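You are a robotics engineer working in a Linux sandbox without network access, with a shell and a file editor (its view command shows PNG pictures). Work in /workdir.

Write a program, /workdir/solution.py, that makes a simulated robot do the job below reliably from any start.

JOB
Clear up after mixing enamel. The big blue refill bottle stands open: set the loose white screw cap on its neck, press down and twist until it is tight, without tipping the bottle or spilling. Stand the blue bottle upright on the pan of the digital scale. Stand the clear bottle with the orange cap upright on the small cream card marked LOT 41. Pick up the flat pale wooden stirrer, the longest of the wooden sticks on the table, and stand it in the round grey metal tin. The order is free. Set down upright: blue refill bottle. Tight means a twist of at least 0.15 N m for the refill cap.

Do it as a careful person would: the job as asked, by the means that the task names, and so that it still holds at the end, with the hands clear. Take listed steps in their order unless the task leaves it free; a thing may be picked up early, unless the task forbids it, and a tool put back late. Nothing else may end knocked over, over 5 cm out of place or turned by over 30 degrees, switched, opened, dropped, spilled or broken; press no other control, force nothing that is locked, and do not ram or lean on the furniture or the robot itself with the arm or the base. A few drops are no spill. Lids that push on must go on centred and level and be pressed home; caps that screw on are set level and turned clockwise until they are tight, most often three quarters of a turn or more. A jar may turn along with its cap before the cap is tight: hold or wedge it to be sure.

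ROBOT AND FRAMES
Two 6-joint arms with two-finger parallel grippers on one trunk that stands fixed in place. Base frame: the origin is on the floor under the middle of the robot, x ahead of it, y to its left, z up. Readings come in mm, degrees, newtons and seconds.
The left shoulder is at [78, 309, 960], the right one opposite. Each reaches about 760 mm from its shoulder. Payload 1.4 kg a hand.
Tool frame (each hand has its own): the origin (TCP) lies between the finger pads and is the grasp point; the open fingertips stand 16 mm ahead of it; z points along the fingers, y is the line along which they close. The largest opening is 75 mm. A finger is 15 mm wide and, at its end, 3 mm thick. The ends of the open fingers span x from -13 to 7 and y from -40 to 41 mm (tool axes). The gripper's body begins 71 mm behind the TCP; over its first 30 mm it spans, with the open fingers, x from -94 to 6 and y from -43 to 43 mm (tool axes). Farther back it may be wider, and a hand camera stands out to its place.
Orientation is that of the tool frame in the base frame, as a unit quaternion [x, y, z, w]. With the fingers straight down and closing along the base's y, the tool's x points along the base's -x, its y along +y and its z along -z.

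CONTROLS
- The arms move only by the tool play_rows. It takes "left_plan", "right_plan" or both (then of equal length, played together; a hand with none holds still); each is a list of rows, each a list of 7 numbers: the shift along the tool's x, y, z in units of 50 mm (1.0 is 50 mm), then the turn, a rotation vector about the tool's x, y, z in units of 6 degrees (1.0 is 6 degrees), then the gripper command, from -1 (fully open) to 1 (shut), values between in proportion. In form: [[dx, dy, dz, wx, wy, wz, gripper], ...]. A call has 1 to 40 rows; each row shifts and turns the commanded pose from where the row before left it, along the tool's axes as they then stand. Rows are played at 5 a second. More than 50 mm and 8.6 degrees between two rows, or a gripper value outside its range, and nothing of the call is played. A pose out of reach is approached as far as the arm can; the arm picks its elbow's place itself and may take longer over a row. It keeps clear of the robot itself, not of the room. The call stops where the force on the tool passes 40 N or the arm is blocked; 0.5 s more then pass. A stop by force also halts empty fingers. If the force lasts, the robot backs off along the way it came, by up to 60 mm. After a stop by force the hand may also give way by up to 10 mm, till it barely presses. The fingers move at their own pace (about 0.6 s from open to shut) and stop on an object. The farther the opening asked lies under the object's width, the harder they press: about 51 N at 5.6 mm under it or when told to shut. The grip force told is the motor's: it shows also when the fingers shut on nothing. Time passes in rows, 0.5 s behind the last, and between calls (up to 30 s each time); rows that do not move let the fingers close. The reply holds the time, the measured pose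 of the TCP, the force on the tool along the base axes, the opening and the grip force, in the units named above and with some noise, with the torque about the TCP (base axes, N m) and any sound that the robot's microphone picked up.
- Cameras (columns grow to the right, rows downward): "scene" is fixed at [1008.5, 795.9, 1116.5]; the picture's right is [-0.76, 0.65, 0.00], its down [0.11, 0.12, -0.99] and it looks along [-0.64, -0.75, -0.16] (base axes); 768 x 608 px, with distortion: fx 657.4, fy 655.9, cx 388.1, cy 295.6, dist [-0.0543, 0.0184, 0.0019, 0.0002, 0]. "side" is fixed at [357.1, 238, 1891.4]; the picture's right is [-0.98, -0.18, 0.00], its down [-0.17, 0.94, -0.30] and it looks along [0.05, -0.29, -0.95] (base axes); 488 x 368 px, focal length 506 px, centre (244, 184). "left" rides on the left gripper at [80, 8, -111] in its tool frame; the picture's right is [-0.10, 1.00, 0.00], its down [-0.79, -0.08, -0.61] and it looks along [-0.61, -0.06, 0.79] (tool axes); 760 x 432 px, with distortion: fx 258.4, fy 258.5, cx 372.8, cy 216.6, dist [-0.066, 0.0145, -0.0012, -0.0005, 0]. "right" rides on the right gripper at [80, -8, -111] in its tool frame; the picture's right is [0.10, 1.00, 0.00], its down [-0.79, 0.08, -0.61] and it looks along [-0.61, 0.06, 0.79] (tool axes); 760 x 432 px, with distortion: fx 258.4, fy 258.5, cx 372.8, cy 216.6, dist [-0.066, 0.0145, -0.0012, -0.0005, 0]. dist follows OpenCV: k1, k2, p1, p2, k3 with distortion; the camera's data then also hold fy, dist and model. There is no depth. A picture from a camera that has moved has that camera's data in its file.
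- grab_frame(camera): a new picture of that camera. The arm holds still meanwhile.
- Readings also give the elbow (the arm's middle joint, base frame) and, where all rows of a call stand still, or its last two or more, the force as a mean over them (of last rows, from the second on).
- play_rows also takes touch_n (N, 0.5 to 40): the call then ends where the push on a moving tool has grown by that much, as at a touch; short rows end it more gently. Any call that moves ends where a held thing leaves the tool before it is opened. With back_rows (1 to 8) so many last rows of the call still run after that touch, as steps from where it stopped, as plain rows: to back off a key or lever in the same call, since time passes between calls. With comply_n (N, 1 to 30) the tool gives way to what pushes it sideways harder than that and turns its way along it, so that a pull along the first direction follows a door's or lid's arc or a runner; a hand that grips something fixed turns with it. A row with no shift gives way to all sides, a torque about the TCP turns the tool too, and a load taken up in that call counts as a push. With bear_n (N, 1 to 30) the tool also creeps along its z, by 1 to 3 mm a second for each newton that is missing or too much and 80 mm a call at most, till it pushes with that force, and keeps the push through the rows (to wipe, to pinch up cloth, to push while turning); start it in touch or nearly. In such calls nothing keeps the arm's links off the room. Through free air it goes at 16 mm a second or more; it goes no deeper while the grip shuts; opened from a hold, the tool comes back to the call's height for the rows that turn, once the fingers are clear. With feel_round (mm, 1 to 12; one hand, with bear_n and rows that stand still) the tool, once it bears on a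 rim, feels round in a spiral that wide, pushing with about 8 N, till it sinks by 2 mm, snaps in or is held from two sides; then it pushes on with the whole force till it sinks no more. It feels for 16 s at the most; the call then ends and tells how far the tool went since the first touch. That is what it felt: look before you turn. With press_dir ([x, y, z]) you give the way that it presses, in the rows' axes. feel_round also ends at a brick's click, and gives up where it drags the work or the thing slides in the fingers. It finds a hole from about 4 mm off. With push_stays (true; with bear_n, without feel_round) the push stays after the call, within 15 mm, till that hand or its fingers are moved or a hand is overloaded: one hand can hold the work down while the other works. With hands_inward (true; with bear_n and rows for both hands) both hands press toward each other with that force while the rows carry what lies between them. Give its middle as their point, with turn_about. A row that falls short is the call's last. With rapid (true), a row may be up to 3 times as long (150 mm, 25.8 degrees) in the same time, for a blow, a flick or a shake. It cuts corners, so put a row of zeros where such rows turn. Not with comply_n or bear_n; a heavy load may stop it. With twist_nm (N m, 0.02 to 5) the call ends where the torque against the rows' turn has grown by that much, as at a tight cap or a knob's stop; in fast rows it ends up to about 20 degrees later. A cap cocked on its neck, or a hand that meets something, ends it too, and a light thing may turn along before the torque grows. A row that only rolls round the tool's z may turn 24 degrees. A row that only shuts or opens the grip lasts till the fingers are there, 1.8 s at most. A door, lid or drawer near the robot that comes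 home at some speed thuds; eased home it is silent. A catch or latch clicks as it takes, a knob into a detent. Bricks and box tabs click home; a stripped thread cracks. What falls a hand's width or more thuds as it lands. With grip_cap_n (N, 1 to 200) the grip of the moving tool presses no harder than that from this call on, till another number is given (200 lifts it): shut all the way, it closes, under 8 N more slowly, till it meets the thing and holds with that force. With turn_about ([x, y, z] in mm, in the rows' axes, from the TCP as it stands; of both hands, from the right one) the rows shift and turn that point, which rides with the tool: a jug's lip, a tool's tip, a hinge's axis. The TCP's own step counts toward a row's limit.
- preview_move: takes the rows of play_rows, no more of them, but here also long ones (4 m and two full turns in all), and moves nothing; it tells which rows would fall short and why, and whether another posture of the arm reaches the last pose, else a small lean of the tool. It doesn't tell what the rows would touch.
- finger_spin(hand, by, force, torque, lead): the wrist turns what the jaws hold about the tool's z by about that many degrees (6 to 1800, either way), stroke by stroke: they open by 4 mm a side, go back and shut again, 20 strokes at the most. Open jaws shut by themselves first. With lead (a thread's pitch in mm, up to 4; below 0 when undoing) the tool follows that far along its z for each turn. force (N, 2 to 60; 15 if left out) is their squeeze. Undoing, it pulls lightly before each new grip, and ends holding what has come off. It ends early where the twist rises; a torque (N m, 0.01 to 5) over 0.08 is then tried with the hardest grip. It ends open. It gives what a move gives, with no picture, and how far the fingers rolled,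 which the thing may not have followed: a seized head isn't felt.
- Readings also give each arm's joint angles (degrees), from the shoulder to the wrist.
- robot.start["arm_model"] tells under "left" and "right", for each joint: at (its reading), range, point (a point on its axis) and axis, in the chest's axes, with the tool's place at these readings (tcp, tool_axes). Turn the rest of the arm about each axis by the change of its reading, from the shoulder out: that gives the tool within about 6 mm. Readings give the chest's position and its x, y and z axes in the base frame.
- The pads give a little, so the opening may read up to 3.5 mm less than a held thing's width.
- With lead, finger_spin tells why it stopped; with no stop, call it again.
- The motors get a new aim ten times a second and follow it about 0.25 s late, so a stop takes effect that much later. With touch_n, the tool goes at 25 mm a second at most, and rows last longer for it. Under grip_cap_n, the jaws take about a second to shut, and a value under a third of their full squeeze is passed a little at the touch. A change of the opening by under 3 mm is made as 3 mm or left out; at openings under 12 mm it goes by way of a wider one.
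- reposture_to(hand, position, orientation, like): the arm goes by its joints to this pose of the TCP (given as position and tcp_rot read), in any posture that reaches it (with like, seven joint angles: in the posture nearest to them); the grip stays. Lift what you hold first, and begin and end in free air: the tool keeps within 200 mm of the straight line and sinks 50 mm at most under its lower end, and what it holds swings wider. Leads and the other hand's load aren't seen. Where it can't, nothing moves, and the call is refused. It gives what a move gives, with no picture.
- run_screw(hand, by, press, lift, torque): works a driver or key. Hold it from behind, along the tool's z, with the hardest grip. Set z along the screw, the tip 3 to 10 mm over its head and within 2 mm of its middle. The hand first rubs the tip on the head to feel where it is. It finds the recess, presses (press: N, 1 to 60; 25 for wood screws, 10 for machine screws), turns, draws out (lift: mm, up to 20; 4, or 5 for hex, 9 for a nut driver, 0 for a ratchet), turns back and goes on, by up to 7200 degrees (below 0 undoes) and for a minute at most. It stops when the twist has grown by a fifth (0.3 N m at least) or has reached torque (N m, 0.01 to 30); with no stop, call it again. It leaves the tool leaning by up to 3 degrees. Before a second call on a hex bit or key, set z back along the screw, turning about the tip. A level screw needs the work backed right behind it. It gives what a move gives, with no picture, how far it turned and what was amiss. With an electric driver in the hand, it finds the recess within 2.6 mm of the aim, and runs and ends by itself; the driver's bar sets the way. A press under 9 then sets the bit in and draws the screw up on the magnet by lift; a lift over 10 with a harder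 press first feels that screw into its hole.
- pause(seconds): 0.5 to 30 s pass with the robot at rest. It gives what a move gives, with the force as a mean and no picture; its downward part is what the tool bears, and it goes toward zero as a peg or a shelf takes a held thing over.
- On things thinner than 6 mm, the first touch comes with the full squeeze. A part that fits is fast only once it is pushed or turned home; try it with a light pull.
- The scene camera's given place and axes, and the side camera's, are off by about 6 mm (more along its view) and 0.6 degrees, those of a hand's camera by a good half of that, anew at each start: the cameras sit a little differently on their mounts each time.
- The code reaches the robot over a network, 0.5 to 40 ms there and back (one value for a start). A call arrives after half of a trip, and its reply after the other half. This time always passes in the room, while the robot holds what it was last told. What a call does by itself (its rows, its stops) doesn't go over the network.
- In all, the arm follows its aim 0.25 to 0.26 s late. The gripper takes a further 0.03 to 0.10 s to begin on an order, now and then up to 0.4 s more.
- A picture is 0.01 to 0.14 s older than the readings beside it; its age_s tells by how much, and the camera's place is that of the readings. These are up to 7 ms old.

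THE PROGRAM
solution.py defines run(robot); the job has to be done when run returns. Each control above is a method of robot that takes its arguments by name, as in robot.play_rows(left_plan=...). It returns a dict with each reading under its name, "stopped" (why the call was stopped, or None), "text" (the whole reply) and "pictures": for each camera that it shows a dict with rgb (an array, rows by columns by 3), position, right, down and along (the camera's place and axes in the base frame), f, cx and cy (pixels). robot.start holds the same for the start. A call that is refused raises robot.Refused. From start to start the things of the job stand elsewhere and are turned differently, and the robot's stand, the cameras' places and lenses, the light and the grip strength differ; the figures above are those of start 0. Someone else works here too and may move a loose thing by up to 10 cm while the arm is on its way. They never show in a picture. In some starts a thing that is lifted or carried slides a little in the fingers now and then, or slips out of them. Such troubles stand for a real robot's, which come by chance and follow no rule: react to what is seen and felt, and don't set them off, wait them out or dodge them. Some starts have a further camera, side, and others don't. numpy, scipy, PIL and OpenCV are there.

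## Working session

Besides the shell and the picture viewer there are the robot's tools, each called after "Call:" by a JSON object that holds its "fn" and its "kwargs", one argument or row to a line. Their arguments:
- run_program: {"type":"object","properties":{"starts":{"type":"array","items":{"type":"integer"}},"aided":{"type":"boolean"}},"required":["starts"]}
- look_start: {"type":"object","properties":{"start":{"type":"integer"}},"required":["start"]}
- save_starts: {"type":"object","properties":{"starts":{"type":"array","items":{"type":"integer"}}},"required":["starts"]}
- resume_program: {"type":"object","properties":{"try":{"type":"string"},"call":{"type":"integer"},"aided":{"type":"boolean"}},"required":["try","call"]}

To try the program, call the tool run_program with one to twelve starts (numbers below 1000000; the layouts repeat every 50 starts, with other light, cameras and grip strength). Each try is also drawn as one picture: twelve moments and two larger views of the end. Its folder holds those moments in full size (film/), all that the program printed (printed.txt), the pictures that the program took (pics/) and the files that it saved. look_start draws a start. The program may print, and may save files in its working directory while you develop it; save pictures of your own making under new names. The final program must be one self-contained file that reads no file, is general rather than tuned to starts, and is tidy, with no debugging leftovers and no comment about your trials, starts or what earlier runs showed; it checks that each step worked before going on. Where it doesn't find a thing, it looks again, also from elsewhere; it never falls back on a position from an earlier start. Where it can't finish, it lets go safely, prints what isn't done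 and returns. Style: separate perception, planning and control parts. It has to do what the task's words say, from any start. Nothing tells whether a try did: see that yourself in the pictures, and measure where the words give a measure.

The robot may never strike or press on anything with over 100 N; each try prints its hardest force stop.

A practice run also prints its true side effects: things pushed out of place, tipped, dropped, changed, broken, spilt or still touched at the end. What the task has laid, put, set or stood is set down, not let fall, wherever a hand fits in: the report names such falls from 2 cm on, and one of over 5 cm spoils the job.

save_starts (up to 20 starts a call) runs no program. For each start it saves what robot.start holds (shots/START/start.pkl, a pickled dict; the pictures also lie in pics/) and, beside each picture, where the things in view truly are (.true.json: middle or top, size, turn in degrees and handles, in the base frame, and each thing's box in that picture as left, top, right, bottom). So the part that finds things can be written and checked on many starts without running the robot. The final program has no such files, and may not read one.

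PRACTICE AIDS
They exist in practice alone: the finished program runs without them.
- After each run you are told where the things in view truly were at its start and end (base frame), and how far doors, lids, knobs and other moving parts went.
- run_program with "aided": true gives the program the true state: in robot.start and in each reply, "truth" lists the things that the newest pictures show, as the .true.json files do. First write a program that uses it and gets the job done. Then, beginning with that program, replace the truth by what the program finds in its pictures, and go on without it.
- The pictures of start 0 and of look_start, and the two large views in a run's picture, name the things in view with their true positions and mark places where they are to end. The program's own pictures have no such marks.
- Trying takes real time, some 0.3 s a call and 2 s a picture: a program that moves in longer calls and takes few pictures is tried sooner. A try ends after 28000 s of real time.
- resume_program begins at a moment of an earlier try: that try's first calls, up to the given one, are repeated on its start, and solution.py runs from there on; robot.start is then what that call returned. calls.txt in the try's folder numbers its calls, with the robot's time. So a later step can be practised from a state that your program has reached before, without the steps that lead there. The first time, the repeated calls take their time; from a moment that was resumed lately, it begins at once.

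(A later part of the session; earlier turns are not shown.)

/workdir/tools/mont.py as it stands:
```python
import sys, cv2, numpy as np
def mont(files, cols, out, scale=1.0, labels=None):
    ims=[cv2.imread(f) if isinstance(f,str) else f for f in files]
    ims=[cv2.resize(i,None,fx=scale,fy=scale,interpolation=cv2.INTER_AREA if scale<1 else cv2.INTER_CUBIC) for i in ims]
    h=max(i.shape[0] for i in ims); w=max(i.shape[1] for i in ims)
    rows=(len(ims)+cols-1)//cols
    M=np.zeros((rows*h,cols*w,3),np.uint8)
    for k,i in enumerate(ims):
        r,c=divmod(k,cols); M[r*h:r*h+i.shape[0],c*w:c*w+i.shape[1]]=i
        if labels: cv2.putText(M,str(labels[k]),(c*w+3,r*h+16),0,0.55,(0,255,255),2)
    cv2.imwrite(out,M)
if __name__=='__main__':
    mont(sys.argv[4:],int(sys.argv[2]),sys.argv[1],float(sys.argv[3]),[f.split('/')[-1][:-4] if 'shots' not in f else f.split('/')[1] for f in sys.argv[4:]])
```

```bash
cd /workdir; cat build.sh; ls -la src dev tools; cat src/05_things.py src/10_geometry.py
```

```text
#!/bin/bash
# build.sh [extra files...]  -> solution.py
cd /workdir; python3 - "$@" <<'P'
import glob,sys
parts=[open(f).read().strip('\n') for f in sorted(glob.glob('src/*.py'))+sys.argv[1:]]
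open('solution.py','w').write('\n\n\n'.join(parts)+'\n')
P
python3 -c "import ast;ast.parse(open('/workdir/solution.py').read())"
dev:
total 15480
drwxr-xr-x  3 agent agent     4096 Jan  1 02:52 .
drwxr-xr-x 10 agent agent     4096 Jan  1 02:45 ..
drwxr-xr-x  2 agent agent     4096 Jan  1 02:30 __pycache__
-rw-r--r--  1 agent agent     5014 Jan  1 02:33 ba0.py
-rw-r--r--  1 agent agent     4135 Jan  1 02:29 base.py
-rw-r--r--  1 agent agent      920 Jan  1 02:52 cal1.py
-rw-r--r--  1 agent agent     1461 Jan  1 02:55 e1.py
-rw-r--r--  1 agent agent 15765226 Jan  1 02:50 edges.pkl
-rw-r--r--  1 agent agent      936 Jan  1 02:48 edges.py
-rw-r--r--  1 agent agent      977 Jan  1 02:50 edges2.py
-rw-r--r--  1 agent agent     1746 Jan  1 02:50 edges3.py
-rw-r--r--  1 agent agent     1618 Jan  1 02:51 edges4.py
-rw-r--r--  1 agent agent     1985 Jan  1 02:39 fit0.py
-rw-r--r--  1 agent agent     1276 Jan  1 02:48 load.py
-rw-r--r--  1 agent agent    12448 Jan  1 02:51 mounts.npy
-rw-r--r--  1 agent agent     1612 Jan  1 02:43 tri.py
-rw-r--r--  1 agent agent     2782 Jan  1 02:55 util.py

src:
total 48
drwxr-xr-x  2 agent agent  4096 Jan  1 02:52 .
drwxr-xr-x 10 agent agent  4096 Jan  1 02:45 ..
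-rw-r--r--  1 agent agent    20 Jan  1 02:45 05_things.py
-rw-r--r--  1 agent agent  9406 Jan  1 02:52 10_geometry.py
-rw-r--r--  1 agent agent 15012 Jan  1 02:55 20_views.py
-rw-r--r--  1 agent agent  5738 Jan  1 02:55 50_control.py

tools:
total 20
drwxr-xr-x  2 agent agent 4096 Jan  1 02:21 .
drwxr-xr-x 10 agent agent 4096 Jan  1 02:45 ..
-rw-r--r--  1 agent agent  805 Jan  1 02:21 mont.py
-rw-r--r--  1 agent agent  726 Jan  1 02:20 summ.py
-rw-r--r--  1 agent agent  832 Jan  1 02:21 summ2.py
TABLE_GUESS = 760.0
import copy

import cv2
import numpy as np
from numpy import degrees, radians
from numpy.linalg import norm
from scipy.optimize import least_squares
from scipy.spatial import cKDTree
from scipy.spatial.transform import Rotation

SIDES = ("left", "right")
UP = np.array([0.0, 0.0, 1.0])
FULL_OPENING = 75.0


class Setback(Exception):
    """A step did not work out and has to be tried again or given up."""


# ======================================================================================
# Geometry and kinematics (mm and radians; a pose is a 4 x 4 matrix in the base frame)
# ======================================================================================

def turn(axis, angle):
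    """Rotation matrices about the x (0), y (1) or z (2) axis, for any shape of angle."""
    angle = np.asarray(angle, float)
    i, j = (axis + 1) % 3, (axis + 2) % 3
    rot = np.zeros(angle.shape + (3, 3))
    rot[..., axis, axis] = 1.0
    rot[..., i, i] = rot[..., j, j] = np.cos(angle)
    rot[..., j, i] = np.sin(angle)
    rot[..., i, j] = -rot[..., j, i]
    return rot


def pose(rot, point):
    point = np.asarray(point, float)
    out = np.zeros(np.broadcast_shapes(rot.shape[:-2], point.shape[:-1]) + (4, 4))
    out[..., :3, :3], out[..., :3, 3], out[..., 3, 3] = rot, point, 1.0
    return out


def shift(x=0.0, y=0.0, z=0.0):
    return pose(np.eye(3), [x, y, z])


def inverse(frame):
    rot = np.swapaxes(frame[..., :3, :3], -1, -2)
    return pose(rot, -(rot @ frame[..., :3, 3:])[..., 0])


def place(frame, points):
    """Points given in a frame, in the frame's parent."""
    return np.asarray(points, float) @ np.swapaxes(frame[..., :3, :3], -1, -2) + (
        frame[..., None, :3, 3] if frame.ndim > 2 else frame[:3, 3])


def nudge(six):
    """The pose of a shift (first three numbers) and a rotation vector (last three)."""
    six = np.asarray(six, float)
    return pose(Rotation.from_rotvec(six[..., 3:]).as_matrix(), six[..., :3])


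def gap(start, end):
    """Shift and rotation vector that lead from one pose to another, in the first one's axes."""
    step = inverse(start) @ end
    return np.concatenate([step[..., :3, 3], Rotation.from_matrix(step[..., :3, :3]).as_rotvec()], -1)


def straight(start, end, count):
    """Poses along the straight way between two poses, both included."""
    return start @ nudge(np.linspace(0, 1, count + 1)[:, None] * gap(start, end))


def aim(point, azimuth, tilt):
    """Tool pose with level closing axis and fingers tilted from straight down toward azimuth."""
    return pose(turn(2, azimuth) @ turn(1, np.pi - np.asarray(tilt)), point)


def heading(angle):
    return np.stack([np.cos(angle), np.sin(angle)], -1)


def bearing(vector):
    return np.arctan2(vector[..., 1], vector[..., 0])


def wrapped(angle):
    return (angle + np.pi) % (2 * np.pi) - np.pi


def unit(vector):
    return vector / norm(vector, axis=-1, keepdims=True)


def at_height(xy, z):
    xy = np.asarray(xy, float)
    return np.concatenate([xy, np.broadcast_to(z, xy.shape[:-1])[..., None]], -1)


def combinations(*axes):
    return [grid.ravel() for grid in np.meshgrid(*axes, indexing="ij")]


class Arm:
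    """Closed-form kinematics over azimuth, shoulder, elbow, wrist pitch, wrist yaw and roll."""

    JOINTS = [0, 1, 3, 4, 5, 6]

    def __init__(self, model, chest):
        points = np.array(model["point"])[self.JOINTS] + chest
        axes = np.array(model["axis"])[self.JOINTS]
        tool = pose(Rotation.from_matrix(np.array(model["tool_axes"]).T).as_matrix(),
                    np.array(model["tcp"]) + chest)
        wrist = points[5] + axes[5] * ((points[4] - points[5]) @ axes[5])
        outward = np.cross(axes[1], UP)
        self.base = at_height(points[0, :2], points[1, 2])
        self.wrist_in_tool = place(inverse(tool), wrist)
        chain = (np.array([*points[1:4], wrist]) - self.base) @ np.array([outward, UP]).T
        self.shoulder_out = chain[0, 0]
        links = np.diff(chain, axis=0)
        self.lengths = norm(links, axis=1)
        upper, fore = np.arctan2(links[:2, 0], links[:2, 1])
        azimuth = bearing(outward)
        pitch, yaw, roll = self._wrist_angles(azimuth, tool[:3, :3])
        angles = np.array([azimuth, upper, fore - upper, pitch - fore, yaw, roll])
        yaw_axis = (turn(2, azimuth) @ turn(1, pitch))[:, 0]
        self.signs = np.sign([axes[0, 2], 1, 1, 1, axes[4] @ yaw_axis, axes[5] @ tool[:3, 2]])
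        self.zero = angles - self.signs * radians(model["at"])[self.JOINTS]
        ends = self.zero[:, None] + self.signs[:, None] * radians(model["range"])[self.JOINTS]
        self.low, self.high = ends.min(1), ends.max(1)

    def angles(self, readings):
        return self.zero + self.signs * radians(readings)[self.JOINTS]

    @staticmethod
    def _wrist_angles(azimuth, rot):
        local = turn(2, -azimuth) @ rot
        pitch = np.arctan2(local[..., 0, 2], local[..., 2, 2]) % (2 * np.pi)
        yaw = -np.arcsin(np.clip(local[..., 1, 2], -1, 1))
        rest = turn(1, -pitch) @ local
        return pitch, yaw, np.arctan2(-rest[..., 0, 1], rest[..., 0, 0])

    def links(self, angles):
        """Shoulder, elbow, wrist-pitch joint and wrist; the wrist link's axes; the tool's pose."""
        slopes = np.cumsum(angles[..., 1:4], -1)
        zero = np.zeros_like(slopes[..., :1])
        out = self.shoulder_out + np.cumsum(np.concatenate([zero, self.lengths * np.sin(slopes)], -1), -1)
        rise = np.cumsum(np.concatenate([zero, self.lengths * np.cos(slopes)], -1), -1)
        joints = self.base + at_height(out[..., None] * heading(angles[..., :1]), rise)
        link = turn(2, angles[..., 0]) @ turn(1, slopes[..., 2])
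        rot = link @ turn(0, angles[..., 4]) @ turn(2, angles[..., 5])
        return joints, link, pose(rot, joints[..., 3, :] - rot @ self.wrist_in_tool)

    def forward(self, angles):
        return self.links(np.asarray(angles))[2]

    def backward(self, tool):
        """Elbow-up angles for tool poses; out of reach, the elbow comes out below zero."""
        wrist = tool[..., :3, 3] + tool[..., :3, :3] @ self.wrist_in_tool - self.base
        azimuth = bearing(wrist)
        pitch, yaw, roll = self._wrist_angles(azimuth, tool[..., :3, :3])
        upper, fore, last = self.lengths
        out = norm(wrist[..., :2], axis=-1) - self.shoulder_out - last * np.sin(pitch)
        rise = wrist[..., 2] - last * np.cos(pitch)
        cosine = (out ** 2 + rise ** 2 - upper ** 2 - fore ** 2) / (2 * upper * fore)
        elbow = np.arccos(np.clip(cosine, -1, 1)) - np.maximum(cosine - 1, 0)
        shoulder = np.arctan2(out, rise) - np.arctan2(fore * np.sin(elbow), upper + fore * np.cos(elbow))
        return np.stack([azimuth, shoulder, elbow, pitch - shoulder - elbow, yaw, roll], -1)

    def levers(self, angles):
        """The lever (mm) with which the hand's weight turns each joint."""
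        joints, link, tool = self.links(angles)
        weight = tool[..., :3, 3] + tool[..., :3, :3] @ np.array([-38.0, 0, -130])
        axes = np.stack([link[..., 1]] * 4 + [link[..., 0], tool[..., :3, 2]], -2)
        levers = (axes * np.cross(weight[..., None, :] - joints[..., [0, 0, 1, 2, 3, 3], :], -UP)).sum(-1)
        return levers * [0, 1, 1, 1, 1, 1]

    def leeway(self, angles):
        """How far (degrees) the worst joint is from its end or the elbow from being stretched."""
        room = np.minimum(angles - self.low, self.high - angles).min(-1)
        return degrees(np.minimum(room, (angles[..., 2] - radians(14)) / 2))


def gripper_hulls(opening):
    """Corner points, in the tool frame, of the convex parts that the hand's camera sees."""
    half = opening / 2
    fingers = [[(x, sign * (half + y), z) for z, xs, ys in (
        (17, (-8, 8), (0, 3)), (-46, (-70, 9), (0, 25)), (-70, (-96, 10), (0, 25)))
        for x in xs for y in ys] for sign in (-1, 1)]
    rail = [(x, y, z) for x in (-96, 10) for y in (-46, 46) for z in (-60, -100)]
    return [np.array(part, float) for part in (*fingers, rail)]


def gripper_balls(opening):
    """Balls (x, y, z, radius) in the tool frame that cover the fingers, body and camera."""
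    rows = ((12, 2, 4, (-3, 3)), (-2, 4, 6, (-10, 1)), (-18, 7, 8, (-25, -12, 0)),
            (-34, 10, 11, (-42, -22, -2)), (-48, 12, 13, (-64, -44, -24, -4)),
            (-62, 13, 14, (-84, -58, -31, -4)))
    balls = [(x, sign * (opening / 2 + y), z, radius)
             for z, y, radius, xs in rows for x in xs for sign in (-1, 1)]
    balls += [(x, y, -74, 17) for x in (-80, -56, -31, -6) for y in (-32, 0, 32)]
    balls += [(-44, 0, z, 36) for z in (-105, -135, -170)] + [(-78, 0, -100, 18)]
    balls += [(x, 0, -122, 13) for x in (10, 45)] + [(86, 0, -118, 27)]
    return np.array(balls, float)


def arm_balls(arm, angles, tool_balls):
    """Centres and radii of the balls that cover a whole arm with the given balls at its tool."""
    joints, link, tool = arm.links(angles)
    parts = np.array([0.15, 0.4, 0.65, 0.9])[:, None]
    upper, fore = (joints[..., k, None, :] * (1 - parts) + joints[..., k + 1, None, :] * parts for k in (0, 1))
    motor = joints[..., 3, :] + link @ np.array([-65.0, 0, -5])
    centres = np.concatenate([place(tool, tool_balls[:, :3]), motor[..., None, :],
                              joints[..., 1:3, :], fore, upper], -2)
    return centres, np.concatenate([tool_balls[:, 3], [46, 52, 48], np.full(8, 42)])
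```

```bash
cd /workdir; cat src/20_views.py
```

```text
# ======================================================================================
# Perception: pictures, and the true poses of the cameras that took them
# ======================================================================================

class Grid:
    """A level raster of square cells; rows run along the base's x, columns along its y."""

    def __init__(self, low, high, cell):
        self.low, self.cell = np.asarray(low, float), cell
        self.shape = tuple(np.ceil((np.asarray(high) - self.low) / cell).astype(int))

    def points(self):
        return self.xy(np.stack(np.indices(self.shape), -1))

    def xy(self, index):
        return self.low + np.asarray(index) * self.cell

    def index(self, xy):
        cells = np.rint((np.asarray(xy)[..., :2] - self.low) / self.cell).astype(int)
        return np.clip(cells[..., 0], 0, self.shape[0] - 1), np.clip(cells[..., 1], 0, self.shape[1] - 1)


class View:
    """One picture with its camera; `pose` starts as told and is corrected later."""

    def __init__(self, picture, side=None, angles=None):
        self.rgb = np.ascontiguousarray(picture["rgb"])
        axes = np.array([picture["right"], picture["down"], picture["along"]]).T
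        self.told = pose(Rotation.from_matrix(axes).as_matrix(), picture["position"])
        self.pose = self.told
        self.focal = np.array([picture["f"], picture.get("fy", picture["f"])])
        self.centre = np.array([picture["cx"], picture["cy"]])
        self.dist = np.array(picture.get("dist", np.zeros(5)), float)
        self.side, self.angles = side, angles
        self.open = np.full(self.rgb.shape[:2], 255, np.uint8)

    @property
    def eye(self):
        return self.pose[:3, 3]

    def project(self, points):
        local = place(inverse(self.pose), points)
        xy = local[..., :2] / np.maximum(local[..., 2:], 1e-3)
        x, y = xy[..., 0], xy[..., 1]
        k1, k2, p1, p2, k3 = self.dist
        r2 = np.minimum(x * x + y * y, 4.0)
        skew = np.stack([2 * p1 * x * y + p2 * (r2 + 2 * x * x), p1 * (r2 + 2 * y * y) + 2 * p2 * x * y], -1)
        skew[r2 >= 4.0] = 0
        pixels = (xy * (1 + r2 * (k1 + r2 * (k2 + r2 * k3)))[..., None] + skew) * self.focal + self.centre
        return np.clip(pixels, -3000, 3000).astype(np.float32)

    def on_level(self, pixels, z):
        """Where the rays through these pixels meet the level z."""
        matrix = np.array([[self.focal[0], 0, self.centre[0]], [0, self.focal[1], self.centre[1]], [0, 0, 1]])
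        flat = cv2.undistortPointsIter(np.asarray(pixels, float).reshape(-1, 1, 2), matrix, self.dist,
                                       None, None, (cv2.TERM_CRITERIA_COUNT, 20, 0))[:, 0]
        rays = at_height(flat, 1.0) @ self.pose[:3, :3].T
        return self.eye + rays * ((z - self.eye[2]) / np.minimum(rays[:, 2], -1e-3))[:, None]

    def sample(self, points, image=None):
        """Colours at these points of the room, and which of the points the picture shows."""
        pixels = self.project(points)
        flat = pixels.reshape(-1, 2)
        padded = np.resize(flat, (-(-len(flat) // 1024), 1024, 2))
        image = self.rgb if image is None else image
        values = cv2.remap(image, padded, None, cv2.INTER_LINEAR, borderMode=cv2.BORDER_REPLICATE)
        shown = cv2.remap(self.open, padded, None, cv2.INTER_NEAREST).ravel()[:len(flat)] > 0
        values = values.reshape(-1, *image.shape[2:])[:len(flat)]
        return values.reshape(pixels.shape[:-1] + image.shape[2:]), shown.reshape(pixels.shape[:-1])

    def cover(self, corners, margin):
        """Mark a convex body as being in the way."""
        corners = corners[place(inverse(self.pose), corners)[:, 2] > 10]
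        if len(corners) > 2:
            outline = cv2.convexHull(np.rint(self.project(corners)).astype(np.int32))
            cv2.fillConvexPoly(self.open, outline, 0)
            cv2.polylines(self.open, [outline], True, 0, 2 * margin)

    def cover_balls(self, centres, radii):
        rim = heading(np.linspace(0, 2 * np.pi, 10, endpoint=False))
        for centre, radius in zip(centres, radii):
            ray = unit(centre - self.eye)
            if ray @ self.pose[:3, 2] > 0.25:
                across = unit(np.cross(ray, self.pose[:3, 0]))
                self.cover(centre + radius * rim @ np.array([across, np.cross(ray, across)]), 1)


class Specks:
    """The specks of the table top that a view shows, taken from a rectified copy of it."""

    CELL = 1.2

    def __init__(self, view, table):
        reach = min(2.0 * (view.eye[2] - table), 750.0) if view.side else np.inf
        low = np.maximum(view.eye[:2] - reach, [-100, -850])
        grid = Grid(low, np.minimum(view.eye[:2] + reach, [950, 850]), self.CELL)
        points = at_height(grid.points(), table)
        grey, shown = view.sample(points, cv2.cvtColor(view.rgb, cv2.COLOR_RGB2GRAY))
        shown &= norm(points[..., :2] - view.eye[:2], axis=-1) < reach
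        shown = cv2.erode(shown.astype(np.uint8), np.ones((7, 7), np.uint8))
        column, row, width, height = cv2.boundingRect(shown)
        self.xy, self.looks = np.zeros((0, 2)), np.zeros((0, 128), np.float32)
        if min(width, height) > 20:
            window = np.s_[row:row + height, column:column + width]
            grey = np.ascontiguousarray(grey[window])
            sift = cv2.SIFT_create(2500, contrastThreshold=0.01)
            spots = {spot.pt: spot for spot in sift.detect(grey, np.ascontiguousarray(shown[window]))}
            for spot in spots.values():
                spot.angle = 0
            if spots:
                spots, self.looks = sift.compute(grey, list(spots.values()))
                self.xy = grid.xy(np.array([spot.pt[::-1] for spot in spots]) + [row, column])
        self.rays = unit(place(inverse(view.pose), at_height(self.xy, table)))

    def shared_with(self, other):
        """Indices of the specks that both show and that lie on one plane."""
        none = np.zeros(0, int), np.zeros(0, int)
        if min(len(self.xy), len(other.xy)) < 20:
            return none
        found = [best for best, second in cv2.BFMatcher().knnMatch(self.looks, other.looks, k=2)
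                 if best.distance < 0.8 * second.distance]
        mine, theirs = np.array([(m.queryIdx, m.trainIdx) for m in found], int).reshape(-1, 2).T
        near = norm(self.xy[mine] - other.xy[theirs], axis=1) < 130
        if near.sum() < 25:
            return none
        mine, theirs = mine[near], theirs[near]
        _, agree = cv2.findHomography(self.xy[mine], other.xy[theirs], cv2.RANSAC, 1.5)
        if agree is None or agree.sum() < 25:
            return none
        return mine[agree.ravel() > 0], theirs[agree.ravel() > 0]


def meet_level(cameras, rays, z):
    rays = (cameras[..., :3, :3] @ rays[..., None])[..., 0]
    return cameras[..., :3, 3] + rays * ((z - cameras[..., 2, 3]) / rays[..., 2])[..., None]


def ray_error(cameras, points, rays):
    """By how much (radians) rays of these cameras miss their points."""
    local = ((points - cameras[..., :3, 3])[..., None, :] @ cameras[..., :3, :3])[..., 0, :]
    return unit(local) - rays


def spread(millimetres, angle):
    return np.array([millimetres] * 3 + [radians(angle)] * 3)


def finger_outline():
    """Points on the open fingers' outline as the hand's camera sees it, with outward normals."""
    z = np.arange(8.0, -45, -2)
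    outer = np.interp(-z, [-7.7, 0.3, 10.3, 15.3, 20.3, 45.3], [2.4, 3.76, 5.5, 6.64, 8.48, 18.95])
    inner = np.interp(-z, [-7.7, 5.3, 30.3], [-0.8, -0.76, 0.1])
    edges = [(8.4, y, h, 0, 1, 0) for y, h in zip(outer, z)] + [(8.4, 1.2, 10.75, 0, 0, 1.3)] * 6
    edges += [(-13.7 + 0.8 * h, y, h, 0, -1, 0) for y, h in zip(inner, z) if h > -27]
    edges = np.array(edges) + [0, FULL_OPENING / 2, 0, 0, 0, 0]
    edges = np.vstack([edges, edges * [1, -1, 1, 1, -1, 1]])
    return edges[:, :3], edges[:, 3:]


def tcp_in_camera(views, mount):
    """Where a hand's TCP lies in its camera's frame, from the open fingers' dark outline."""
    steady = np.median([cv2.cvtColor(view.rgb, cv2.COLOR_RGB2GRAY) for view in views], 0)
    steady = np.log(steady + 10).astype(np.float32)
    points, normals = finger_outline()
    camera = copy.copy(views[0])
    camera.pose, best = mount, np.zeros(3)
    for step, count, width in ((1.5, 9, 1.5), (0.6, 4, 0.8), (0.2, 4, 0.6)):
        shifts = best + np.transpose(combinations(*[np.arange(-count, count + 1) * step] * 3))
        outside, inside = (camera.sample(points + way * normals + shifts[:, None], steady)[0]
                           for way in (width, -width))
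        best = shifts[np.clip(outside - inside, -1, 1).mean(1).argmax()]
    return place(inverse(mount), best)


class Calibration:
    """What the readings miss: joint offsets, camera mounts and the table's exact height.

    The speckled table top is the reference. A survey fixes the unknowns and maps the specks;
    each later picture of a hand is located on that map and refreshes its joint offsets.
    """

    USUAL_LEVERS = np.array([0, 400, 280, 0, 0, 0])
    GIVE = radians([0, 0.0008, 0.001, 0.003, 0.002, 0.002])
    SLACK = radians([0, 0, 0, 0.15, 0.2, 0.15])

    def __init__(self, arms, start_views):
        self.arms, self.table = arms, TABLE_GUESS
        self.offsets = {side: np.zeros(6) for side in SIDES}
        self.told_mounts = {view.side: inverse(arms[view.side].forward(view.angles)) @ view.told
                            for view in start_views if view.side}
        self.mounts = dict(self.told_mounts)
        self.general_offsets = dict(self.offsets)
        self.map_points = self.map_looks = None

    def camera(self, side, angles, offsets=None):
        return self.arms[side].forward(angles + self.error(side, angles, offsets)) @ self.mounts[side]

    def error(self, side, angles, offsets=None):
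        """What has to be added to the angles as read: the offsets and the sag under the hand's weight."""
        levers = self.arms[side].levers(angles)
        sag = self.GIVE * (levers - self.USUAL_LEVERS) + self.SLACK * np.tanh(levers / 8)
        return sag + (self.offsets[side] if offsets is None else offsets)

    def fit(self, views):
        """Adjust all unknowns so that the views agree on where the specks lie."""
        for view in views:
            if not hasattr(view, "specks"):
                view.specks = Specks(view, self.table)
        ties, mapped = [], [set() for _ in views]
        for a, first in enumerate(views):
            for b, second in enumerate(views[:a]):
                mine, theirs = first.specks.shared_with(second.specks)
                mapped[a].update(mine)
                mapped[b].update(theirs)
                for k in np.random.default_rng(0).permutation(len(mine))[:36]:
                    ties.append((a, b, *first.specks.rays[mine[k]], *second.specks.rays[theirs[k]]))
        if any(sum(len(m) > 40 for m, v in zip(mapped, views) if v.side == side) < 3 for side in SIDES):
            raise Setback("the hand cameras show too little of the table to calibrate the arms")
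        ties = np.array(ties)
        first, second = ties[:, 0].astype(int), ties[:, 1].astype(int)
        scale = np.concatenate([[3.0], np.tile(np.r_[radians([2.5] * 6), spread(3.5, 0.35)], 2)]
                               + [spread(0.6, 0.15) if view.side else spread(6, 0.6) for view in views])
        told = np.array([view.told for view in views])
        owned = {side: [k for k, view in enumerate(views) if view.side == side] for side in SIDES}
        angles = {side: np.array([views[k].angles for k in owned[side]]) for side in SIDES}
        tcps = {side: tcp_in_camera([views[k] for k in owned[side]], self.told_mounts[side]) for side in SIDES}

        def unpack(x):
            x = x * scale
            cameras = told.copy()
            for side, (offsets, mount) in zip(SIDES, x[1:25].reshape(2, 2, 6)):
                self.offsets[side], self.mounts[side] = offsets, self.told_mounts[side] @ nudge(mount)
                cameras[owned[side]] = self.camera(side, angles[side])
            return TABLE_GUESS + x[0], cameras @ nudge(x[25:].reshape(-1, 6))

        def residuals(x):
            table, cameras = unpack(x)
            one, two = cameras[first], cameras[second]
            points = (meet_level(one, ties[:, 2:5], table) + meet_level(two, ties[:, 5:8], table)) / 2
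            errors = ray_error(one, points, ties[:, 2:5])[:, :2], ray_error(two, points, ties[:, 5:8])[:, :2]
            fingers = [place(self.mounts[side], tcps[side]) / 0.4 for side in SIDES]
            return np.concatenate([errors[0].ravel() / 0.002, errors[1].ravel() / 0.002, *fingers, x])

        x = np.zeros(len(scale))
        for softness in (30.0, 10.0, 3.0, 1.0, 0.5, 0.5, 0.5):
            errors = residuals(x)
            slopes = np.array([(residuals(x + 1e-4 * step) - errors) / 1e-4 for step in np.eye(len(x))])
            weights = 1 / (1 + (errors / softness) ** 2)
            weights[-len(x) - 6:] = 1
            x -= np.linalg.solve((slopes * weights) @ slopes.T, slopes @ (weights * errors))
        self.table, cameras = unpack(x)
        self.general_offsets = dict(self.offsets)
        for view, camera in zip(views, cameras):
            view.pose = camera
        kept = [(view, sorted(indices)) for view, indices in zip(views, mapped) if view.side and indices]
        self.map_points = np.concatenate([meet_level(v.pose, v.specks.rays[k], self.table) for v, k in kept])
        self.map_looks = np.concatenate([v.specks.looks[k] for v, k in kept])

    def locate(self, view):
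        """Correct a hand's view, and that arm's joint offsets, by the specks that it shows."""
        side, general = view.side, self.general_offsets[view.side]
        view.pose = self.camera(side, view.angles, general)
        specks = Specks(view, self.table)
        mine, theirs = [], []
        for k, near in enumerate(cKDTree(self.map_points[:, :2]).query_ball_point(specks.xy, 14)):
            if near:
                unlike = norm(self.map_looks[near] - specks.looks[k], axis=1)
                if unlike.min() < 210:
                    mine.append(k)
                    theirs.append(near[unlike.argmin()])
        points, rays, scale = self.map_points[theirs], specks.rays[mine], radians(0.4)

        def residuals(x):
            errors = ray_error(self.camera(side, view.angles, general + x * scale), points, rays)
            return np.concatenate([errors[:, :2].ravel() / 0.002, x])

        found = False
        if len(mine) >= 20:
            x = np.zeros(6)
            for softness in (5.0, 1.0):
                fit = least_squares(residuals, x, loss="cauchy", f_scale=softness)
                x = fit.x
            view.support = int((norm(fit.fun[:-6].reshape(-1, 2), axis=1) < 2).sum())
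            found = view.support >= 15
        self.offsets[side] = general + x * scale if found else general
        view.pose = self.camera(side, view.angles)
        return found
```

```bash
cd /workdir; cat src/50_control.py; cat dev/util.py; cat dev/e1.py; cat dev/load.py
```

```text
# ======================================================================================
# Control: one hand, moved in true poses
# ======================================================================================

class Rig:
    """The robot with its newest readings, its two hands and their calibration."""

    def __init__(self, robot):
        self.robot, self.readings = robot, robot.start
        chest = np.array(robot.start["chest position"])
        arms = {side: Arm(robot.start["arm_model"][side], chest) for side in SIDES}
        self.hands = {side: Hand(self, side, arms[side]) for side in SIDES}
        self.fixed_cameras = [name for name in robot.start["pictures"] if name not in SIDES]
        views = [View(robot.start["pictures"][side], side, hand.angles) for side, hand in self.hands.items()]
        self.calibration = Calibration(arms, views)

    def call(self, control, **arguments):
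        try:
            reply = getattr(self.robot, control)(**arguments)
        except self.robot.Refused as refusal:
            raise Setback(f"{control} was refused: {refusal}") from None
        if "left_position" in reply:
            self.readings = reply
        return reply

    def look(self, camera):
        """A new view, with what the robot's own arms hide masked out."""
        picture = self.call("grab_frame", camera=camera)["pictures"][camera]
        own = self.hands.get(camera)
        view = View(picture, camera, own.angles) if own else View(picture)
        if own:
            view.pose = self.calibration.camera(camera, own.angles)
            margin = 20 if self.calibration.map_points is None else 4
            for corners in gripper_hulls(own.opening):
                view.cover(place(own.pose, corners), margin)
        for hand in self.hands.values():
            if hand is not own:
                view.cover_balls(*hand.balls(hand.angles))
        if own and self.calibration.map_points is not None:
            view.located = self.calibration.locate(view)
        return view


class Hand:
    """One arm. Its `angles` are as read; its poses are true ones, by the calibration."""

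    def __init__(self, rig, side, arm):
        self.rig, self.side, self.arm = rig, side, arm
        self.command = -1.0
        self.load = np.zeros((0, 4))

    def reading(self, name):
        return self.rig.readings[f"{self.side}_{name}"]

    @property
    def angles(self):
        return self.arm.angles(self.reading("joint angles"))

    @property
    def opening(self):
        return self.reading("gripper_width")

    def error(self, angles):
        return self.rig.calibration.error(self.side, angles)

    @property
    def pose(self):
        angles = self.angles
        rounding = np.array(self.reading("position")) - self.arm.forward(angles)[:3, 3]
        return shift(*rounding) @ self.pose_at(angles)

    def pose_at(self, angles):
        return self.arm.forward(angles + self.error(angles))

    def angles_for(self, poses):
        true = self.arm.backward(poses)
        return true - self.error(true - self.error(true))

    def balls(self, angles, opening=None, load=None):
        fingers = gripper_balls(self.opening if opening is None else opening)
        return arm_balls(self.arm, angles + self.error(angles), np.vstack([fingers, self.load if load is None else load]))

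    def play(self, steps, **options):
        """Play steps (shift and rotation vector each); returns why it was stopped, or None."""
        rows = [[*map(float, step / spread(50, 6)), self.command] for step in steps]
        for k in range(0, len(rows), 40):
            stopped = self.rig.call("play_rows", **{f"{self.side}_plan": rows[k:k + 40]}, **options)["stopped"]
            if stopped:
                return stopped
        return None

    def follow(self, path, pace=30.0, **options):
        """Go along a fine path of angles, easing in and out, at up to `pace` mm a row."""
        poses = self.arm.forward(path)
        steps = gap(poses[:-1], poses[1:])
        effort = np.max([norm(steps[:, :3], axis=1), degrees(norm(steps[:, 3:], axis=1)) * 5,
                         degrees(np.abs(np.diff(path, axis=0)).max(1)) * 3], axis=0)
        done = np.concatenate([[0], np.cumsum(effort + 1e-6)])
        count = int(np.ceil(done[-1] / pace))
        sizes = np.minimum(1, np.minimum(np.arange(count + 2) + 1, count + 2 - np.arange(count + 2)) / 3)
        marks = np.concatenate([[0], np.cumsum(sizes) / sizes.sum()]) if count > 1 else np.array([0.0, 1.0])
        poses = self.arm.forward(np.array([np.interp(marks * done[-1], done, joint) for joint in path.T]).T)
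        return self.play(gap(poses[:-1], poses[1:]), **options)

    def line_to(self, target, pace=15.0, **options):
        """Move the tool straight to a true pose."""
        path = self.angles_for(straight(self.pose, target, 24))
        return self.follow(path, pace, **options)

    def settle(self, target, within=0.7, angle=0.5, tries=6):
        """Work off what friction leaves between the tool and a true pose; returns the miss in mm."""
        for attempt in range(tries + 1):
            miss = gap(self.pose, target)
            if attempt == tries or (norm(miss[:3]) < within and degrees(norm(miss[3:])) < angle):
                break
            if self.line_to(straight(self.pose, target, 5)[4]):
                break
        return norm(gap(self.pose, target)[:3])

    def rest(self, rows=2):
        return self.play(np.zeros((rows, 6)))

    def open_to(self, width):
        self.command = 1 - 2 * width / FULL_OPENING
        self.play(np.zeros((1, 6)))

    def shut(self, force):
        self.command = 1.0
        self.play(np.zeros((1, 6)), grip_cap_n=force)
        self.rest()
import pickle, time
LOG=open('log.txt','w')
def log(*a):
    print(*[np.round(x,1) if isinstance(x,(np.ndarray,float)) else x for x in a],file=LOG,flush=True)
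def truth(rig,name,cams=('left','right','side','scene')):
    for c in cams:
        for t in rig.robot.grab_frame(camera=c)['truth']:
            if t['name']==name: return {k:v for k,v in t.items() if k not in('box','size','name')}
def show(tag,h):
    r=h.rig.readings; s=h.side
    log(tag,r['time'],h.pose[:3,3],'z',degrees(h.pose[:2,2]),'roll',degrees(h.angles[5]),'F',r.get(s+'_mean force',r[s+'_wrist_force']),'M',r[s+'_ft_torque'],'w',r[s+'_gripper_width'],r[s+'_grip_force'],r['stopped'] or '',[ (k,v) for k,v in r.items() if not k.startswith(('left','right','chest')) and k not in('text','time','stopped','truth','pictures','arm_model')])
def jmove(h,T,pace=35):
    q=h.angles_for(T); assert h.arm.leeway(q)>0,(degrees(q),h.arm.leeway(q))
    return h.follow(np.linspace(h.angles,q,40),pace)
SURVEY=[(-60,300,0,-20,1020),(-25,330,10,30,1000),(5,280,-5,0,1000),(8,440,25,-30,1000),(25,340,0,50,965),(32,500,35,20,1020),(52,350,-3,-35,970)]
def survey(rig):
    views=[]
    for side,h in rig.hands.items():
        sg=1 if side=='right' else -1
        for az,r,tilt,roll,z in SURVEY[::sg]:
            az=radians(sg*az); T=aim(at_height(h.arm.base[:2]+r*heading(az),z),az,radians(tilt))@pose(turn(2,radians(roll*sg)),[0,0,0])
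            jmove(h,T); h.rest(); views.append(rig.look(side))
        az=radians(-sg*45); jmove(h,aim(at_height(h.arm.base[:2]+220*heading(az),1020),az,0))
    views+=[rig.look(c) for c in rig.fixed_cameras]
    t=time.process_time(); rig.calibration.fit(views); c=rig.calibration
    log('fit',time.process_time()-t,c.table,len(c.map_points))
    for s in SIDES: log(s,degrees(c.offsets[s]),gap(c.told_mounts[s],c.mounts[s])/spread(1,1))
    return views

def truth0(name):
    import glob,json,os
    n=int(os.getcwd().split('start')[-1])%50
    for d in glob.glob('/workdir/shots/*'):
        if int(d.split('/')[-1])%50==n:
            for f in glob.glob(d+'/pics/*.true.json'):
                for t in json.load(open(f))['things']:
                    if t['name']==name: return t
def keep(rig,views):
    pickle.dump([v.__dict__|{'specks':None} for v in views],open('views.pkl','wb'))
    pickle.dump({k:v for k,v in rig.calibration.__dict__.items() if k!='arms'},open('cal.pkl','wb'))
def restore(robot,run):
    st=pickle.load(open('/workdir/shots/%d/start.pkl'%(int(run.split('start')[-1])%50),'rb'))
    now=robot.start; robot.start=st; rig=Rig(robot); rig.readings=now
    rig.calibration.__dict__.update(pickle.load(open('/workdir/runs/'+run+'/cal.pkl','rb')))
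    for s,h in rig.hands.items(): h.command=1. if now[s+'_grip_force']>4 else 1-2*h.opening/75
    return rig
def run(robot):
    rig=Rig(robot); views=survey(rig)
    keep(rig,views)
    h=rig.hands['left']; Z=rig.calibration.table
    cap=np.array(truth0('refill cap')['centre']); bot=np.array(truth0('blue refill bottle')['centre'])
    az=bearing(cap[:2]-h.arm.base[:2])
    G=aim([cap[0],cap[1],Z+18],az,0)
    jmove(h,shift(z=180)@G); h.open_to(55); h.line_to(shift(z=40)@G); h.settle(shift(z=40)@G); show('pre',h)
    p=h.pose; v=rig.look('left'); log(v.located,v.support,gap(p,h.pose)/spread(1,1))
    h.settle(shift(z=40)@G); h.line_to(shift(z=5)@G); h.settle(G); show('at',h)
    p=h.pose; v=rig.look('left'); log(v.located,v.support,gap(p,h.pose)/spread(1,1)); h.settle(G); show('at',h)
    h.shut(20); show('shut',h); rig.look('left')
    h.line_to(shift(z=160)@G); show('up',h); log(truth(rig,'refill cap'))
    az=bearing(bot[:2]-h.arm.base[:2]); N=aim([bot[0],bot[1],Z+136+2],az,0)
    h.line_to(shift(z=25)@N); h.settle(shift(z=25)@N)
    p=h.pose; v=rig.look('left'); log(v.located,v.support,gap(p,h.pose)/spread(1,1)); h.settle(shift(z=18)@N); show('above',h); log(truth(rig,'refill cap'))
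    rig.look('left')
    for i in range(10):
        h.play([[0,0,2.,0,0,0]]); h.rest(3); show('down',h); log(truth(rig,'refill cap'))
    rig.look('left')
    for i in range(3):
        r=rig.call('finger_spin',hand='left',by=360,force=20,torque=0.25,lead=3); show('spin',h); log(truth(rig,'refill cap'),truth(rig,'blue refill bottle'))
        rig.look('left')
import sys,pickle,json,glob,time; sys.path.insert(0,'/workdir'); sys.path.insert(0,'/workdir/tools')
import types
S=types.ModuleType('S'); exec(compile('\n\n'.join(open(f).read() for f in sorted(glob.glob('/workdir/src/*.py'))),'S','exec'),S.__dict__)
globals().update({k:v for k,v in S.__dict__.items() if not k.startswith('__')})
from mont import mont
np.set_printoptions(suppress=True,precision=1,linewidth=160)
def load_views(f):
    out=[]
    for d in pickle.load(open(f,'rb')):
        v=View.__new__(View); v.__dict__.update({k:x for k,x in d.items() if k!='specks'}); out.append(v)
    return out
def start(n): 
    import os
    return pickle.load(open('/workdir/shots/%d/start.pkl'%(n if os.path.exists('/workdir/shots/%d'%n) else n%50),'rb'))
def arms_of(st): return {s:Arm(st['arm_model'][s],np.array(st['chest position'])) for s in SIDES}
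def start_views(st):
    A=arms_of(st); return [View(st['pictures'][s],s,A[s].angles(st[s+'_joint angles'])) for s in SIDES]
def truth0(n):
    th={}
    for k in (n%50,)+tuple(int(x.split('/')[-1]) for x in glob.glob('/workdir/shots/*') if int(x.split('/')[-1])%50==n%50):
        for f in glob.glob(f'/workdir/shots/{k}/pics/*.true.json'):
            for t in json.load(open(f))['things']: th[t['name']]=t
    return th
```

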